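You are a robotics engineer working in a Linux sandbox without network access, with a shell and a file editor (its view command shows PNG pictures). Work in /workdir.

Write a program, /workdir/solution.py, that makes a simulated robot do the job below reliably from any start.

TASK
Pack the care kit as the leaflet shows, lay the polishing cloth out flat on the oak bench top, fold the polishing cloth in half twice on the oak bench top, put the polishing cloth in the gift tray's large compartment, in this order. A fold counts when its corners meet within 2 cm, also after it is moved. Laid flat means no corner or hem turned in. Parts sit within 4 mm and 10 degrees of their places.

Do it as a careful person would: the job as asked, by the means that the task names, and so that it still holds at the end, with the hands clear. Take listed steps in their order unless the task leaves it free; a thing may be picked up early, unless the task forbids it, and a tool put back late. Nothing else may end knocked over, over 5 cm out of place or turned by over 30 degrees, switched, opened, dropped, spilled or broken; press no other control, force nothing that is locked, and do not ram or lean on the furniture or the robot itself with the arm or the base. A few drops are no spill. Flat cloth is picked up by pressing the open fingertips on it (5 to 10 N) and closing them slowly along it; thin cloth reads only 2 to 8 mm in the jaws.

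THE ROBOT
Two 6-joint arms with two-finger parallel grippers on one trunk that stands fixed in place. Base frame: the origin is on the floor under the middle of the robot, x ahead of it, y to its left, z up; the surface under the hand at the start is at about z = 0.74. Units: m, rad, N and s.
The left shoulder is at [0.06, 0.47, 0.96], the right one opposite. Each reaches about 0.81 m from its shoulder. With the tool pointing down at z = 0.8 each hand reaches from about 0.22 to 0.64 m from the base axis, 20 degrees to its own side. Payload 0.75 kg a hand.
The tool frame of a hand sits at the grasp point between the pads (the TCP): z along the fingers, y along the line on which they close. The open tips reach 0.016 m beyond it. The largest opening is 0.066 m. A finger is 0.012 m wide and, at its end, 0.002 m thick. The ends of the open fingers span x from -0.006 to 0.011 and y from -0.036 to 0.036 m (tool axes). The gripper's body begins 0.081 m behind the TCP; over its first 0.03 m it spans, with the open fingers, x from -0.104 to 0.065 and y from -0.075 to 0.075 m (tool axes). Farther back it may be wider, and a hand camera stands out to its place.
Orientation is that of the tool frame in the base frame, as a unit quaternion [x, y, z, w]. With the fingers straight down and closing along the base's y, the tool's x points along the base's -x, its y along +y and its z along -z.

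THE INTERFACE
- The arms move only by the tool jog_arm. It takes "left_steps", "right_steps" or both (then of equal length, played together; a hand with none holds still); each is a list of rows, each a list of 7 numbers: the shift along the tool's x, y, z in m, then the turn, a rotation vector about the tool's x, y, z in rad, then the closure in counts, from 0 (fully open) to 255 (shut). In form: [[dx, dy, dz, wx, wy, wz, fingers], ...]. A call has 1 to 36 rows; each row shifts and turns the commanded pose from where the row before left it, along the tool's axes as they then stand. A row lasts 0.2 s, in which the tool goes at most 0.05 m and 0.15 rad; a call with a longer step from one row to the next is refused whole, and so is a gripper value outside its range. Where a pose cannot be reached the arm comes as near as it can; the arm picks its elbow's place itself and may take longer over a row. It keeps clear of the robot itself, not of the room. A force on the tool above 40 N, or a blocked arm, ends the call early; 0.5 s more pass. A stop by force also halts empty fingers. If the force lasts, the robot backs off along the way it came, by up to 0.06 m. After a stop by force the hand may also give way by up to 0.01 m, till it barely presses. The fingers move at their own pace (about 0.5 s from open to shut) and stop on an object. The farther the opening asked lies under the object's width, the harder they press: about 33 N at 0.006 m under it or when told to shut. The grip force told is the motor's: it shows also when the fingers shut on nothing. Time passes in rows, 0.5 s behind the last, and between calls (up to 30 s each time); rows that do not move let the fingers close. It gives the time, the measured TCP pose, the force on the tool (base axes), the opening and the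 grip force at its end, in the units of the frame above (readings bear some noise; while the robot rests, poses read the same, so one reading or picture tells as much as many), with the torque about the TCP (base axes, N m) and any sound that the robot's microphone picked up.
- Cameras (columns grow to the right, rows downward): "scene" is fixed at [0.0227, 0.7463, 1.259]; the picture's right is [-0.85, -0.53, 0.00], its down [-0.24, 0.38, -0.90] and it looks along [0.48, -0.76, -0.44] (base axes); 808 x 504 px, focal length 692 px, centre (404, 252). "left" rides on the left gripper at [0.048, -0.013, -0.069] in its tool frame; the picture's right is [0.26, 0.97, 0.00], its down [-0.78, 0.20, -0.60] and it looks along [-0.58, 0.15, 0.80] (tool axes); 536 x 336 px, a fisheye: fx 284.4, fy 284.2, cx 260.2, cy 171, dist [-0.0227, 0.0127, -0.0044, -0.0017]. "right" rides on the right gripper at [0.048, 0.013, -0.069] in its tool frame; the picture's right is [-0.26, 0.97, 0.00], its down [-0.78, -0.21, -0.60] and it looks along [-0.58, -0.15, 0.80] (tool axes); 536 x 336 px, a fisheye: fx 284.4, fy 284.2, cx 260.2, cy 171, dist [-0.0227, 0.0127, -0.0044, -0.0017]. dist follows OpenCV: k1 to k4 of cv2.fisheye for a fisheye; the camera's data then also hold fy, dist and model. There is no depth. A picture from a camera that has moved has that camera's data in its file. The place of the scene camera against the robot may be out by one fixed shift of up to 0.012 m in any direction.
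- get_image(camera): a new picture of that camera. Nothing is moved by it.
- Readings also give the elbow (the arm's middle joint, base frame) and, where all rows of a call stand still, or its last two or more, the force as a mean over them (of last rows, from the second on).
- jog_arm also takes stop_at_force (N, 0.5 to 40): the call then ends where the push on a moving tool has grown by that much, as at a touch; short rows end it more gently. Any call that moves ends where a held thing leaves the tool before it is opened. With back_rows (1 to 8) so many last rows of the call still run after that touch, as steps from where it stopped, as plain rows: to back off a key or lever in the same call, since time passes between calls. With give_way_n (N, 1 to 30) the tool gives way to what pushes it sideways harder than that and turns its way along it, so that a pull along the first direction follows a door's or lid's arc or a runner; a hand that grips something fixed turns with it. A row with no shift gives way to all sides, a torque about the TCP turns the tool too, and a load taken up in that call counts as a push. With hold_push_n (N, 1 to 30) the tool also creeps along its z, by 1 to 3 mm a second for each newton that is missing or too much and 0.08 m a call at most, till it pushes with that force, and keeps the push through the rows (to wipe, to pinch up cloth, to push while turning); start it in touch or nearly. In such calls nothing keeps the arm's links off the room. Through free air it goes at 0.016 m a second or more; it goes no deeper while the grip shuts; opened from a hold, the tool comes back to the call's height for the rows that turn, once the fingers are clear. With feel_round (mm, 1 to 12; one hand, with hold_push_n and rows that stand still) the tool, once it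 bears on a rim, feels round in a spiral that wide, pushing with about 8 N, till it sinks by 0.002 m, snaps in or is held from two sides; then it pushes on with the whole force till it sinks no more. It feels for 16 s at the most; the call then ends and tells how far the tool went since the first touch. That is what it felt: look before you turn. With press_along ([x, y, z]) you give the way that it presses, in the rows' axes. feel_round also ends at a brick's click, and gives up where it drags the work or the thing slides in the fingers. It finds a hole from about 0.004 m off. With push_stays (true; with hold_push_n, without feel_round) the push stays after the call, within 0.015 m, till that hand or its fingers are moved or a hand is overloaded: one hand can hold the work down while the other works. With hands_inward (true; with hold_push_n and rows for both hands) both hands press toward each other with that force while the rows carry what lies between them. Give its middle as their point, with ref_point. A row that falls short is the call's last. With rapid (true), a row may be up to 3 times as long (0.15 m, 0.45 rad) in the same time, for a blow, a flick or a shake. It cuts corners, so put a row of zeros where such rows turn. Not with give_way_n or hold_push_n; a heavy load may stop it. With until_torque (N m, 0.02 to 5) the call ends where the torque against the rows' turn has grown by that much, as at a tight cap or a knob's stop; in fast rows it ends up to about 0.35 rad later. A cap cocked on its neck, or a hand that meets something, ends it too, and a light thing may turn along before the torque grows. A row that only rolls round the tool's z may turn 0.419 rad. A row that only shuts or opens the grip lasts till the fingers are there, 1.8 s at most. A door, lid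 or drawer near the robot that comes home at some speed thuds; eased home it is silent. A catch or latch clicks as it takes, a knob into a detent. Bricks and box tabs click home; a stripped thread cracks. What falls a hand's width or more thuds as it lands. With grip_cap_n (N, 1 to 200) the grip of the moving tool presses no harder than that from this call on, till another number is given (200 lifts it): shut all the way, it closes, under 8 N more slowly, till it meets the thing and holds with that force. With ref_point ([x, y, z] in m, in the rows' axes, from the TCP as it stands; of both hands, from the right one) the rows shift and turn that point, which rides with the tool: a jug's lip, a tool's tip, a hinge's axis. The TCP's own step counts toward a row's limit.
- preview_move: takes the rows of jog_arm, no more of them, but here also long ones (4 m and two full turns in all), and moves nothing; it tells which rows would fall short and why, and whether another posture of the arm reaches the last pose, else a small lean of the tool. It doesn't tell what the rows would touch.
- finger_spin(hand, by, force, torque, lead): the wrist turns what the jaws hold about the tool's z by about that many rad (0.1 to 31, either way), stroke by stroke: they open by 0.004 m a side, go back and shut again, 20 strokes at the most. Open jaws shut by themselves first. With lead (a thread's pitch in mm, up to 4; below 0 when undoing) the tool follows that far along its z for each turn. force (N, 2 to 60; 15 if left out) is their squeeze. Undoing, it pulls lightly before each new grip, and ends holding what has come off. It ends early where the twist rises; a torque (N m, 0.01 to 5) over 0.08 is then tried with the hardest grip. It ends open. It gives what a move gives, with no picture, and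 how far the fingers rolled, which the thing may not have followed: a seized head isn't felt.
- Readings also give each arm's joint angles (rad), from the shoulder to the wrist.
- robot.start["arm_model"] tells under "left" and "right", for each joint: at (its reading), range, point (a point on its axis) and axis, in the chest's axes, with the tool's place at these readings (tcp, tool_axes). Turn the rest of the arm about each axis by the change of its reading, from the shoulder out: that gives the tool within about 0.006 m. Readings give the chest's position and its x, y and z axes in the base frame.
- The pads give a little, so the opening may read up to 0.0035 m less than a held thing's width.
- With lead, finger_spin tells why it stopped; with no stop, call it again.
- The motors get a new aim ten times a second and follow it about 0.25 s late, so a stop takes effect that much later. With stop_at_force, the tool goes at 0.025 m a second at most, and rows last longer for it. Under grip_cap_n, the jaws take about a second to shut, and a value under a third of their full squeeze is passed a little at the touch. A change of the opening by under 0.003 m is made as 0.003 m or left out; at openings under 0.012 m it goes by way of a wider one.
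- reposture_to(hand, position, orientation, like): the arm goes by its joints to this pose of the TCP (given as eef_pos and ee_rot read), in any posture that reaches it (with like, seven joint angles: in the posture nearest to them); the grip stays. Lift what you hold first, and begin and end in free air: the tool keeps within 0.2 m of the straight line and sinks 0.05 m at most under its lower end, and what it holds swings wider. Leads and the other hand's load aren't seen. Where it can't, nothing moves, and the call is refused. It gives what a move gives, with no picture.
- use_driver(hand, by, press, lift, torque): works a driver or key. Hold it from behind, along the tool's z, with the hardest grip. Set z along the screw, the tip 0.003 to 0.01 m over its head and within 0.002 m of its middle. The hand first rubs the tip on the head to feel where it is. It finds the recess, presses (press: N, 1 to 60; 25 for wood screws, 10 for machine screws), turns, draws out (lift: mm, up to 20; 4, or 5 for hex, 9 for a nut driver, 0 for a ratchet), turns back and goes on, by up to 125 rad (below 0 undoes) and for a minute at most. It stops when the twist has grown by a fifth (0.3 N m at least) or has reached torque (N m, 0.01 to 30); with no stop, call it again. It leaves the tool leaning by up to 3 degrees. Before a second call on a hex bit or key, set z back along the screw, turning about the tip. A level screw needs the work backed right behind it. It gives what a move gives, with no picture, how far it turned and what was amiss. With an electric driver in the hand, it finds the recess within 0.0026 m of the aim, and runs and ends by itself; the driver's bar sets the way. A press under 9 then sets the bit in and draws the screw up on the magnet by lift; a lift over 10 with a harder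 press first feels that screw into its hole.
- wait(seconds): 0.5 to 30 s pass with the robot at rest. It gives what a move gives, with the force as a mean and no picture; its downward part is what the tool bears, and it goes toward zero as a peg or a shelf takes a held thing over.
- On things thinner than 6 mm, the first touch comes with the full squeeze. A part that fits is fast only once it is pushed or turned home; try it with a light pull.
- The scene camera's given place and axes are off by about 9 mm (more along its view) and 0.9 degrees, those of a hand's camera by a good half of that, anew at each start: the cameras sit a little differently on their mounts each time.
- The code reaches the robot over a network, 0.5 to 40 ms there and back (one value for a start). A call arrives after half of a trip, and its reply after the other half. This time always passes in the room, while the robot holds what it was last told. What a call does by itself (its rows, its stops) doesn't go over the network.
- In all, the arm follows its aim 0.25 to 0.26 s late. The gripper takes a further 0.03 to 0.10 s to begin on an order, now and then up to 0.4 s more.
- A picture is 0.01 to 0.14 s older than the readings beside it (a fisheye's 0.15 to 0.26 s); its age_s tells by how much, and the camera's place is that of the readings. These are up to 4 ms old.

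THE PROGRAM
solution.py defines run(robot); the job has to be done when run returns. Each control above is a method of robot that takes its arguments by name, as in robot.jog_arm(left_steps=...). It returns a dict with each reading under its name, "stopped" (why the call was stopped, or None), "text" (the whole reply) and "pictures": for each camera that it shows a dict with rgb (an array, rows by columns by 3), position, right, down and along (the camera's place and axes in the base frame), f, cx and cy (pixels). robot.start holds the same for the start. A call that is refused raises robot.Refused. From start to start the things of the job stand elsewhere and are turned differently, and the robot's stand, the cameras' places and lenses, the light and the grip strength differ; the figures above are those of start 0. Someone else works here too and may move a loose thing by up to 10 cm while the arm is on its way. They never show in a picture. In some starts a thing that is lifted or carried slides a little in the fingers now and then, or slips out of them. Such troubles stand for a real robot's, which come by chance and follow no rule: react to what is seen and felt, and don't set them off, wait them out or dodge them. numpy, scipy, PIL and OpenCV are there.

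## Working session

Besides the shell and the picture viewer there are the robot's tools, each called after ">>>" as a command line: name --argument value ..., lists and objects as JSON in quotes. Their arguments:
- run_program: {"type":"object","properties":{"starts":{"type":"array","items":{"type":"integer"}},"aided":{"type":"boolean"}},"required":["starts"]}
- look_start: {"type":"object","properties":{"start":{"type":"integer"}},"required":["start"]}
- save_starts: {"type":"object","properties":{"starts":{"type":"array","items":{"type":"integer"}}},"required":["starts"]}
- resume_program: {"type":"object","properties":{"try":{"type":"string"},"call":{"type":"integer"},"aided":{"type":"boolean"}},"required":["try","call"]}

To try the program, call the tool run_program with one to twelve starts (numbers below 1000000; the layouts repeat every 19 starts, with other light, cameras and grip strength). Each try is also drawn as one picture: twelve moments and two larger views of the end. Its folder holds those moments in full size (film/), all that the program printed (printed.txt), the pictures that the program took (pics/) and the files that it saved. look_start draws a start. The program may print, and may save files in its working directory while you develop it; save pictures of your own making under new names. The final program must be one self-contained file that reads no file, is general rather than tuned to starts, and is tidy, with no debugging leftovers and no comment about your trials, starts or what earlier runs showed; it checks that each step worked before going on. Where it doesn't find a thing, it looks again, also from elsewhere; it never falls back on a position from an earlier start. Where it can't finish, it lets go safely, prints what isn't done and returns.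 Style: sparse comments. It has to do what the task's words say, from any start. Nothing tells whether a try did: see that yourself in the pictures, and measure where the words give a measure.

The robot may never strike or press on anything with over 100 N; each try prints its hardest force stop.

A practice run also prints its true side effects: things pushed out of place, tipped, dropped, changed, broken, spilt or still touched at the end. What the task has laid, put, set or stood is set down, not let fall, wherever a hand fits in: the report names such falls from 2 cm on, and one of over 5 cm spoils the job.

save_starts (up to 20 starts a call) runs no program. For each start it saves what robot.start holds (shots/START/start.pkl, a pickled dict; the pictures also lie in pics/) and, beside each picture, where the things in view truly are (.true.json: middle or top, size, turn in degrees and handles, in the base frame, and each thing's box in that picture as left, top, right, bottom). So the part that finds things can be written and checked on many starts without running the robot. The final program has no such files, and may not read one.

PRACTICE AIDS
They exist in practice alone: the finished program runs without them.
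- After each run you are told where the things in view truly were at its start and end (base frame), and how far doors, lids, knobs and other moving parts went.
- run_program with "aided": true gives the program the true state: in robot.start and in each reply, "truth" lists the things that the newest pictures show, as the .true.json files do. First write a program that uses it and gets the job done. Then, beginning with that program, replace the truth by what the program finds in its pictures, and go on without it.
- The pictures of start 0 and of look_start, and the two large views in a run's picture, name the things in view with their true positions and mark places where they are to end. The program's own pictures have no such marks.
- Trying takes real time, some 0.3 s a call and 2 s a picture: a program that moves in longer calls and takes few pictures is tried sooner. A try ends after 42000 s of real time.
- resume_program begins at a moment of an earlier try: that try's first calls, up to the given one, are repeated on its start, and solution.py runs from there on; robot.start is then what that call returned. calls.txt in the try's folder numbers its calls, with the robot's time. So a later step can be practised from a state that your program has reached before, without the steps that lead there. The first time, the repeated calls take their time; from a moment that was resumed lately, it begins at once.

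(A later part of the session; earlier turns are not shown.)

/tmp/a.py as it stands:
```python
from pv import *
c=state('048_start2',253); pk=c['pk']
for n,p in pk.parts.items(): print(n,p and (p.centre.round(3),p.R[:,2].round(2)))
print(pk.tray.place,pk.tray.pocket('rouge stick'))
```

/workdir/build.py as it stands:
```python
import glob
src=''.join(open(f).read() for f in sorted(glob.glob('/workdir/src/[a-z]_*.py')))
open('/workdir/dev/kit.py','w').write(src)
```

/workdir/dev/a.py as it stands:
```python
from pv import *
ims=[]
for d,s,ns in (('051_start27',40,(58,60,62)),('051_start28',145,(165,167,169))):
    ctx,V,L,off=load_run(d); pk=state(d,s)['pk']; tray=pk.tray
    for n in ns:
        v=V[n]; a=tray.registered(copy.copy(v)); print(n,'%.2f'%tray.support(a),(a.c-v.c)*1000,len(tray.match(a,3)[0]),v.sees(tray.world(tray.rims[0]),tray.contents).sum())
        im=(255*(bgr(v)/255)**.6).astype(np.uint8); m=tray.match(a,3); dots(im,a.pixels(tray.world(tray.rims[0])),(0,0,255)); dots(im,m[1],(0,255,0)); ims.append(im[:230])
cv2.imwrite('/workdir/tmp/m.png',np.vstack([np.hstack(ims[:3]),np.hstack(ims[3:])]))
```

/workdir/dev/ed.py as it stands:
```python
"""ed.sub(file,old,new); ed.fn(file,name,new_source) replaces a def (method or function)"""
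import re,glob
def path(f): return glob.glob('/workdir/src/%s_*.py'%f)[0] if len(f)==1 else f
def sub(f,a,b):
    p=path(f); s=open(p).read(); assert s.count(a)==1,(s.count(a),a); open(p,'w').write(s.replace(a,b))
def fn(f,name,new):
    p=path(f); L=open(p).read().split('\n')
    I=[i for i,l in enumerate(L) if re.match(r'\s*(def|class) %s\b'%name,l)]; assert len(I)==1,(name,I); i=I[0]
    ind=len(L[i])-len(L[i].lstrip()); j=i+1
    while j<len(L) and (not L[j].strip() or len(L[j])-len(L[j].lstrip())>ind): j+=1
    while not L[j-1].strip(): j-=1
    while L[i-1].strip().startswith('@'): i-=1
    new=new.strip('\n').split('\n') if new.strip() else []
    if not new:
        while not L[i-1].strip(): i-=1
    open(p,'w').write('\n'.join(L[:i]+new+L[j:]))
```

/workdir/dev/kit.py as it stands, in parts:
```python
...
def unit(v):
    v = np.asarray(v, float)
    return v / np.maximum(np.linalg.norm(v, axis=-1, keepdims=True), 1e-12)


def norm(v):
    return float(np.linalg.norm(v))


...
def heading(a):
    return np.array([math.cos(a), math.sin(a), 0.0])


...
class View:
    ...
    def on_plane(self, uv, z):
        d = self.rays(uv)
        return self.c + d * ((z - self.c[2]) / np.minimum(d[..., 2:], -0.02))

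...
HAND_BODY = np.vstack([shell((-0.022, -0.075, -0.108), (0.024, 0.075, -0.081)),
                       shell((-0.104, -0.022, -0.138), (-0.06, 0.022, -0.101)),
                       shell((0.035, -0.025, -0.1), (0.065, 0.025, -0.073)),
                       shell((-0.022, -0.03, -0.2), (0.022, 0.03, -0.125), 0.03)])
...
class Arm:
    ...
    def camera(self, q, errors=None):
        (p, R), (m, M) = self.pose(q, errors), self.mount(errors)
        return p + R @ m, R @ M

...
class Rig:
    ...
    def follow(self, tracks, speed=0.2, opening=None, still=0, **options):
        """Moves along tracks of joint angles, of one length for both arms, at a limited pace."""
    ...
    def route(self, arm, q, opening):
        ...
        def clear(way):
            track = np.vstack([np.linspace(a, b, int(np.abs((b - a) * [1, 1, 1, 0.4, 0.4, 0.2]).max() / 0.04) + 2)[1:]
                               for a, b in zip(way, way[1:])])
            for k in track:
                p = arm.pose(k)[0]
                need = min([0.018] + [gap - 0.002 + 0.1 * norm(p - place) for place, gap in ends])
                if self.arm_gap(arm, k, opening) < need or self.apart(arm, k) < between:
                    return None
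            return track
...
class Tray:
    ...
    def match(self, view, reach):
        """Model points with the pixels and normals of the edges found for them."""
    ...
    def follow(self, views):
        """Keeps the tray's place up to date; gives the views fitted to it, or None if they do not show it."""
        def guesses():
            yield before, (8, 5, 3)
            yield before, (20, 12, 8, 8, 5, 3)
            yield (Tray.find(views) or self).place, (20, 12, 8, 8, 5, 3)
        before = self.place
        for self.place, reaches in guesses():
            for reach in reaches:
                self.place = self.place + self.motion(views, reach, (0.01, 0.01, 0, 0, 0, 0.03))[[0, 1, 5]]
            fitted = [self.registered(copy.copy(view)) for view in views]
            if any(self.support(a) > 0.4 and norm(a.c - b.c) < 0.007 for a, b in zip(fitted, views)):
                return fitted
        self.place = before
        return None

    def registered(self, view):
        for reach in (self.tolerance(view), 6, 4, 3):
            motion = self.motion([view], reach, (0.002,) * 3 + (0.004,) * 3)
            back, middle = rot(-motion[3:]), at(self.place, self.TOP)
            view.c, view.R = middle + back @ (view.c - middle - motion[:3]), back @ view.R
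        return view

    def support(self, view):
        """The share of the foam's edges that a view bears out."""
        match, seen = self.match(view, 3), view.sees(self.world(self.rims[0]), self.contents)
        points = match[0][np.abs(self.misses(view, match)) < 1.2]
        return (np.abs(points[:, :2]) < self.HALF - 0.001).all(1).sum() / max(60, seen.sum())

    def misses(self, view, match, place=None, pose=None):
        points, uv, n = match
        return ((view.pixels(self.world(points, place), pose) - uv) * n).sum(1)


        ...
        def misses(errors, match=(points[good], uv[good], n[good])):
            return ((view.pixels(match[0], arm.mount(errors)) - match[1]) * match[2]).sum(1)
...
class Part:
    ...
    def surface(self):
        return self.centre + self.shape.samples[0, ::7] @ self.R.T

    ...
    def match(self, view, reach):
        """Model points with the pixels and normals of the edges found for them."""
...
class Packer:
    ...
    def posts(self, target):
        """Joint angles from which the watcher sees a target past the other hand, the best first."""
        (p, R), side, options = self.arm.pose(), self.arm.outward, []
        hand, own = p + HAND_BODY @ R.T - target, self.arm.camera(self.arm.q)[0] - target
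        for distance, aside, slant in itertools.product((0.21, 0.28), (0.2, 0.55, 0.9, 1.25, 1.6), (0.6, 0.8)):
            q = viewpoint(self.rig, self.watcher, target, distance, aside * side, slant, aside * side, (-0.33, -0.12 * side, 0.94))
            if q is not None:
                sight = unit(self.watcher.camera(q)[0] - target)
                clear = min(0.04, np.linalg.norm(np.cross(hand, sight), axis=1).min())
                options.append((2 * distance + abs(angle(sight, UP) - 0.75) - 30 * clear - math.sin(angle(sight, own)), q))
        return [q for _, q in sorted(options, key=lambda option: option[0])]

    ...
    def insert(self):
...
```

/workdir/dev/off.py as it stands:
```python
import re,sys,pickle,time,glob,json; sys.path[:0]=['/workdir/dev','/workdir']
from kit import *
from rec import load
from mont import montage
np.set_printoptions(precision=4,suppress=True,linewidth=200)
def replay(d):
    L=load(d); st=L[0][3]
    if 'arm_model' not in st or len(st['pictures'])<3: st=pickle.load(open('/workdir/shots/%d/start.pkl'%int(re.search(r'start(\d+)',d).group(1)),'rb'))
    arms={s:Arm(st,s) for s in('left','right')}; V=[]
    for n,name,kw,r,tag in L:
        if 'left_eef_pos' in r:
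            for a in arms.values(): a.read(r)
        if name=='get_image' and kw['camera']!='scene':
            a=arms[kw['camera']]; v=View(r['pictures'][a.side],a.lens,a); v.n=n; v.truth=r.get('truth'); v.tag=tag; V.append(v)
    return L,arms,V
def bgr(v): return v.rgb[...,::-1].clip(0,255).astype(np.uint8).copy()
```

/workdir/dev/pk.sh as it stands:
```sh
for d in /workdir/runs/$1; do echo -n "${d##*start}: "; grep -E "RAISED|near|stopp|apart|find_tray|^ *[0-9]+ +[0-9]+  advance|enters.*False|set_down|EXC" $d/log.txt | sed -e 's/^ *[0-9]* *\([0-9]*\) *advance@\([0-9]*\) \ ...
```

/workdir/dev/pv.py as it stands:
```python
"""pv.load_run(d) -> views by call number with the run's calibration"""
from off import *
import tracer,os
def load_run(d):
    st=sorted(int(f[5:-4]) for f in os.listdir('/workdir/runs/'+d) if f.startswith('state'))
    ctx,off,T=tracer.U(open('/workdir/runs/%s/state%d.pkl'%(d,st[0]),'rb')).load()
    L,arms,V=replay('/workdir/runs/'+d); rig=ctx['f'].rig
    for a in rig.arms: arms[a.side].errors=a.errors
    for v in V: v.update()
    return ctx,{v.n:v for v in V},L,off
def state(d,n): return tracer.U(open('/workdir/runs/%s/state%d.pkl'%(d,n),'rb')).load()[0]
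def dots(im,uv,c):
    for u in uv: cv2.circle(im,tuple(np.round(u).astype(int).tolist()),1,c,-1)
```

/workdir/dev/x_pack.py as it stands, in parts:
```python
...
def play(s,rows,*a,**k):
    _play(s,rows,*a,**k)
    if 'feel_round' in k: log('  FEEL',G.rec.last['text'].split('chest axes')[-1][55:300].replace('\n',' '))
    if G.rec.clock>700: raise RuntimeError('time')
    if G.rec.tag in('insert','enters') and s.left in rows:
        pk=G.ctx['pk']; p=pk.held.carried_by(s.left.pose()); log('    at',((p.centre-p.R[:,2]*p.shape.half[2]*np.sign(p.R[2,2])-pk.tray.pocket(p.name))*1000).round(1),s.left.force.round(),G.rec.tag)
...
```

View /workdir/tmp/m.png

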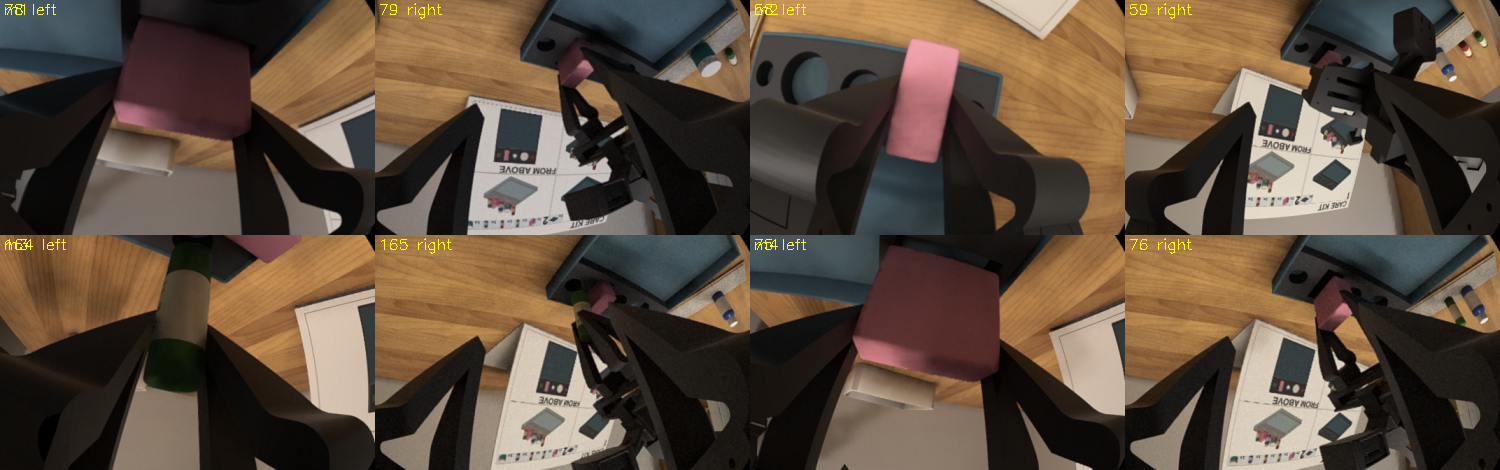

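```bash
cd /workdir/dev && sed -i 's/(58,60,62)/(57,58,60)/; s/(165,167,169)/(164,165,167)/' a.py && python3 a.py
```

```text
57 0.40 [ 1.1215  0.1758 -2.2933] 73 94
58 0.28 [1.6842 2.0353 2.2481] 82 148
60 0.28 [-1.0967 -4.078  -0.7721] 84 94
164 0.24 [ 1.4606  0.5533 -1.3615] 25 63
165 0.03 [ 4.365   1.4973 -1.2991] 52 97
167 0.39 [ 1.0226 -0.8142  0.4481] 105 89
```

View /workdir/tmp/m.png

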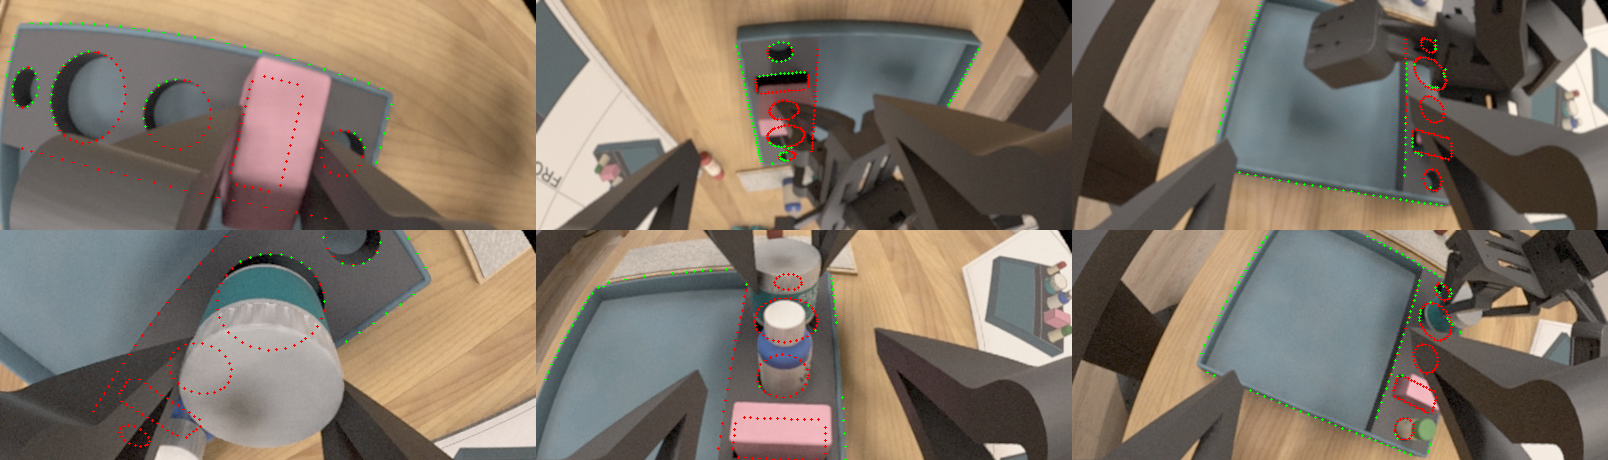

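```bash
cd /workdir/dev && grep -n "tray.support\|tray.follow" ../src/*.py | cut -c1-110; cat > /tmp/e.py <<'E'
import sys; sys.path.insert(0,'/workdir/dev')
from ed import *
fn('e','support','''
    def support(self, view):
        """How many edge points bear the tray's place out, in the direction in which they are fewest."""
        _, uv, n = match = self.match(view, 3)
        runs = unit(view.on_plane(uv + n[:, ::-1] * (1, -1), self.TOP) - view.on_plane(uv, self.TOP))
        runs = runs[np.abs(self.misses(view, match)) < 1.2, :2]
        return np.linalg.eigvalsh(runs.T @ runs)[0]
''')
sub('e','self.support(a) > 0.4','self.support(a) > 8')
sub('i','''        hand, own = p + HAND_BODY @ R.T - target, self.arm.camera(self.arm.q)[0] - target
''','''        things = np.vstack([p + HAND_BODY @ R.T] + [part.surface() for part in self.parts.values() if part]) - target
        own = self.arm.camera(self.arm.q)[0] - target
''')
sub('i','(0.2, 0.55, 0.9, 1.25, 1.6)','(-0.1, 0.2, 0.5, 0.8, 1.1)')
sub('i','clear = min(0.04, np.linalg.norm(np.cross(hand, sight), axis=1).min())','clear = np.linalg.norm(np.cross(things[things @ sight > 0], sight), axis=1).min(initial=0.035)')
sub('i','sees a target past the other hand, the best first','has a free view of a target, the best first')
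sub('d','gap - 0.002 + 0.1 * norm(p - place) for','gap - 0.003 + 0.1 * max(0.0, norm(p - place) - 0.04) for')
E
python3 /tmp/e.py; python3 ../build.py; cat > a.py <<'E'
from pv import *
rng=np.random.default_rng(0)
for d in sys.argv[1:]:
    ctx,V,L,off=load_run(d); tray=ctx['pk'].tray; p0=tray.place.copy(); S={'left':[],'right':[]}; B=[]; F=[]
    ns=[n for n in V if V[n].tag=='insert' and n+1 in V][::3]
    for n in ns:
        for v in V[n],V[n+1]:
            tray.place=p0.copy(); S[v.arm.side].append(round(tray.support(tray.registered(copy.copy(v)))))
            tray.place=p0+heading(rng.integers(4)*math.pi/2)*rng.uniform(.012,.05); B.append(round(tray.support(tray.registered(copy.copy(v)))))
        r=tray.follow([V[n],V[n+1]]); F.append(r and round(norm((tray.place-p0)*[1,1,.1])*1000))
    print(d,S,'false',sorted(B)[-5:],F)
E
python3 a.py 051_start27 051_start32 051_start23 & python3 a.py 051_start34 051_start37 050_start21; wait
```

```text
../src/i_packer.py:63:            if views and self.tray.follow(views):
../src/i_packer.py:177:        views = self.tray.follow([self.rig.look(arm) for arm in self.rig.arms])
../src/i_packer.py:283:        views = self.tray.follow(views) or views
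051_start34 {'left': [6, 6, 3, 6, 19, 23, 18], 'right': [33, 37, 15, 19, 9, 13, 29]} false [3, 4, 5, 5, 10] [3, 2, 3, 7, 2, 3, 4]
051_start37 {'left': [36, 7, 5, 6, 10], 'right': [23, 6, 8, 7, 18]} false [1, 2, 3, 3, 4] [2, None, None, None, 1]
050_start21 {'left': [6, 9, 23], 'right': [41, 21, 24]} false [0, 0, 1, 5, 5] [0, 3, 3]
051_start27 {'left': [31, 15, 5, 18, 15, 15], 'right': [30, 20, 27, 20, 16, 21]} false [3, 3, 4, 4, 5] [1, 2, 3, 10, 5, None]
051_start32 {'left': [20, 19, 0, 6, 11, 12, 16], 'right': [31, 21, 6, 21, 13, 9, 22]} false [2, 3, 3, 4, 31] [1, 0, None, None, 4, 4, 4]
051_start23 {'left': [45, 20, 7, 7], 'right': [23, 28, 26, 2]} false [1, 3, 3, 5, 6] [1, 19, 3, None]
```

```bash
cd /workdir/dev && cat > /tmp/e.py <<'E'
import sys; sys.path.insert(0,'/workdir/dev')
from ed import *
sub('e','''        before = self.place
        for self.place, reaches''','''        before = self.place
        best = 8, before, None
        for self.place, reaches''')
sub('e','''            if any(self.support(a) > 8 and norm(a.c - b.c) < 0.007 for a, b in zip(fitted, views)):
                return fitted
        self.place = before
        return None
''','''            support = sum(self.support(a) for a, b in zip(fitted, views) if norm(a.c - b.c) < 0.007) / len(views) ** 0.5
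            best = max(best, (support, self.place, fitted), key=lambda option: option[0])
            if support > 20:
                break
        _, self.place, fitted = best
        return fitted
''')
E
python3 /tmp/e.py; python3 ../build.py; sed -i "s/print(d,S,'false',sorted(B)\[-5:\],F)/print(d,F)/" a.py;  python3 a.py 051_start27 051_start32 051_start23 & python3 a.py 051_start34 051_start37 050_start21; wait; sed -i "s/clock>700/clock>520/" x_pack.py; cp x_pack.py ../solution.py; sed -i 's/| cut -c1-${2:-80} | tr/| grep -v "^insert.*!\\|^EXC.*cap\\|^EXC.*time" | cut -c1-${2:-60} | head -22 | tr/' pk.sh
```

```text
051_start34 [3, 2, 3, 3, 2, 3, 4]
051_start37 [2, 2, 2, 3, 1]
050_start21 [0, 3, 3]
051_start27 [1, 2, 3, 3, 5, None]
051_start32 [1, 0, None, None, 4, 4, 4]
051_start23 [1, 4, 3, 3]
```

>>> run_program --starts '[27,32,37]' --aided true

```text
start 27: the program ran to its end; ended at 326 s after 221 calls; force stops 0; side effects: none; picture: runs/052_start27/film.png
truly, at the start (base frame, m): silver dip jar middle [0.456, 0.273, 0.772], turned -86.0 degrees; gem wash bottle middle [0.516, 0.283, 0.786], turned 179.0 degrees; rouge stick middle [0.637, 0.207, 0.75], turned -170.0 degrees; polish stick middle [0.403, 0.286, 0.78], turned 180.0 degrees; buffing block middle [0.294, 0.279, 0.769], turned -131.0 degrees; polishing cloth middle [0.634, -0.456, 0.759], its own corners [[0.699, -0.346, 0.781], [0.526, -0.401, 0.745], [0.559, -0.557, 0.745], [0.73, -0.493, 0.747]], 40% lying open; oak bench top top [0.645, 0.085, 0.74], turned -90.0 degrees; gift tray's large compartment top [0.395, 0.085, 0.745], turned -90.0 degrees; care goods board middle [0.453, 0.273, 0.744], turned -86.0 degrees; gift tray middle [0.43, 0.085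, 0.753], turned -90.0 degrees
truly, at the end (base frame, m): silver dip jar middle [0.518, 0.129, 0.769], turned -109.0 degrees; gem wash bottle middle [0.518, 0.078, 0.783], turned 121.0 degrees; rouge stick middle [0.517, 0.175, 0.777], turned -133.0 degrees; polish stick middle [0.518, -0.004, 0.777], turned 100.0 degrees; buffing block middle [0.519, 0.036, 0.768], turned 90.0 degrees; polishing cloth middle [0.634, -0.456, 0.759], its own corners [[0.699, -0.346, 0.781], [0.526, -0.401, 0.745], [0.559, -0.557, 0.745], [0.73, -0.493, 0.747]], 40% lying open; oak bench top top [0.645, 0.085, 0.74], turned -90.0 degrees; gift tray's large compartment top [0.394, 0.086, 0.745], turned -90.0 degrees; gift tray middle [0.428, 0.086, 0.753], turned -90.0 degrees; care goods board middle [0.453, 0.273, 0.744], turned -86.0 degrees; care kit leaflet middle [0.79, 0.038, 0.873], turned -80.0 degrees; teal t-shirt middle [0.627, 0.631, 0.766], its own corners (two of the hem, then the upper outer ends) [[0.604, 0.686, 0.746], [0.65, 0.66, 0.742], [0.593, 0.621, 0.741], [0.773, 0.632, 0.747]], the middle of its top edge [0.665, 0.591, 0.742], 20% lying open

start 32: the program ran to its end; ended at 341 s after 245 calls; force stops 0; side effects: none; picture: runs/052_start32/film.png
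truly, at the start (base frame, m): silver dip jar middle [0.489, 0.235, 0.772], turned 81.0 degrees; gem wash bottle middle [0.398, 0.267, 0.786], turned -148.0 degrees; rouge stick middle [0.336, 0.341, 0.75], turned 180.0 degrees; polish stick middle [0.285, 0.35, 0.75], turned 6.0 degrees; buffing block middle [0.326, 0.265, 0.771], turned -90.0 degrees; polishing cloth middle [0.705, -0.418, 0.759], its own corners [[0.786, -0.319, 0.781], [0.607, -0.347, 0.745], [0.616, -0.507, 0.745], [0.795, -0.469, 0.747]], 40% lying open; oak bench top top [0.645, 0.085, 0.74], turned -90.0 degrees; gift tray's large compartment top [0.396, 0.085, 0.745], turned -90.0 degrees; care goods board middle [0.44, 0.265, 0.744], turned -90.0 degrees; gift tray middle [0.43, 0.085, 0.753], turned -90.0 degrees; care kit leaflet middle [0.751, 0.112, 0.873], turned -101.0 degrees
truly, at the end (base frame, m): silver dip jar middle [0.52, 0.131, 0.769], turned 61.0 degrees; gem wash bottle middle [0.519, 0.081, 0.783], turned -106.0 degrees; rouge stick middle [0.518, 0.176, 0.777], turned 12.0 degrees; polish stick middle [0.521, -0.003, 0.777], turned 116.0 degrees; buffing block middle [0.52, 0.036, 0.768], turned 90.0 degrees; polishing cloth middle [0.705, -0.418, 0.759], its own corners [[0.786, -0.319, 0.781], [0.607, -0.347, 0.745], [0.616, -0.507, 0.745], [0.795, -0.469, 0.747]], 40% lying open; oak bench top top [0.645, 0.085, 0.74], turned -90.0 degrees; gift tray's large compartment top [0.396, 0.087, 0.745], turned -90.0 degrees; gift tray middle [0.43, 0.087, 0.753], turned -90.0 degrees; care goods board middle [0.44, 0.265, 0.744], turned -90.0 degrees; care kit leaflet middle [0.751, 0.112, 0.873], turned -101.0 degrees; teal t-shirt middle [0.627, 0.63, 0.766], its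 own corners (two of the hem, then the upper outer ends) [[0.604, 0.685, 0.746], [0.651, 0.66, 0.742], [0.593, 0.621, 0.741], [0.773, 0.632, 0.747]], the middle of its top edge [0.665, 0.591, 0.742], 20% lying open

start 37: the program ran to its end; ended at 360 s after 244 calls; force stops 0; side effects: none; picture: runs/052_start37/film.png
truly, at the start (base frame, m): silver dip jar middle [0.404, 0.25, 0.772], turned -83.0 degrees; gem wash bottle middle [0.462, 0.25, 0.786], turned 39.0 degrees; rouge stick middle [0.344, 0.35, 0.75], turned -1.0 degrees; polish stick middle [0.411, 0.314, 0.772], turned 106.0 degrees; buffing block middle [0.3, 0.213, 0.764], turned 91.0 degrees; polishing cloth middle [0.632, -0.434, 0.759], its own corners [[0.709, -0.332, 0.781], [0.531, -0.367, 0.745], [0.547, -0.526, 0.745], [0.723, -0.481, 0.747]], 41% lying open; oak bench top top [0.645, 0.085, 0.74], turned -90.0 degrees; gift tray's large compartment top [0.396, 0.085, 0.745], turned -90.0 degrees; gift tray middle [0.43, 0.085, 0.753], turned -90.0 degrees; care goods board middle [0.44, 0.265, 0.744], turned -90.0 degrees
truly, at the end (base frame, m): silver dip jar middle [0.517, 0.131, 0.769], turned -100.0 degrees; gem wash bottle middle [0.517, 0.08, 0.783], turned -26.0 degrees; rouge stick middle [0.518, 0.179, 0.777], turned 139.0 degrees; polish stick middle [0.516, -0.003, 0.777], turned 131.0 degrees; buffing block middle [0.517, 0.038, 0.768], turned 90.0 degrees; polishing cloth middle [0.632, -0.434, 0.759], its own corners [[0.709, -0.332, 0.781], [0.531, -0.367, 0.745], [0.547, -0.526, 0.745], [0.723, -0.481, 0.747]], 41% lying open; oak bench top top [0.645, 0.085, 0.74], turned -90.0 degrees; gift tray's large compartment top [0.393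, 0.087, 0.745], turned -90.0 degrees; care goods board middle [0.44, 0.265, 0.744], turned -90.0 degrees; gift tray middle [0.428, 0.088, 0.753], turned -90.0 degrees; care kit leaflet middle [0.777, 0.204, 0.873], turned -95.0 degrees; teal t-shirt middle [0.627, 0.63, 0.766], its own corners (two of the hem, then the upper outer ends) [[0.604, 0.685, 0.746], [0.651, 0.66, 0.742], [0.593, 0.621, 0.741], [0.773, 0.632, 0.747]], the middle of its top edge [0.665, 0.591, 0.742], 20% lying open
```

```bash
cd /workdir && sh dev/pk.sh '052_*'
```

```text
27: buf@40(105);pol@70(157);gem@104(202);near left silver dip jar 3;sil@137(248);set_down@187 ;rou@172(282);near left rouge stick 1;rou@191(326);
32: near left buffing block 3;buf@40(116);find_tray@99 ;pol@80(195);near left gem wash bottle 2;gem@135(236);sil@166(280);rou@200(341);
37: set_down@54 ;buf@40(100);enters@76 False;near left buffing block 3;buf@58(163);buf@107(178);near left polish stick 3;pol@114(221);gem@145(266);sil@177(313);rou@212(359);
```

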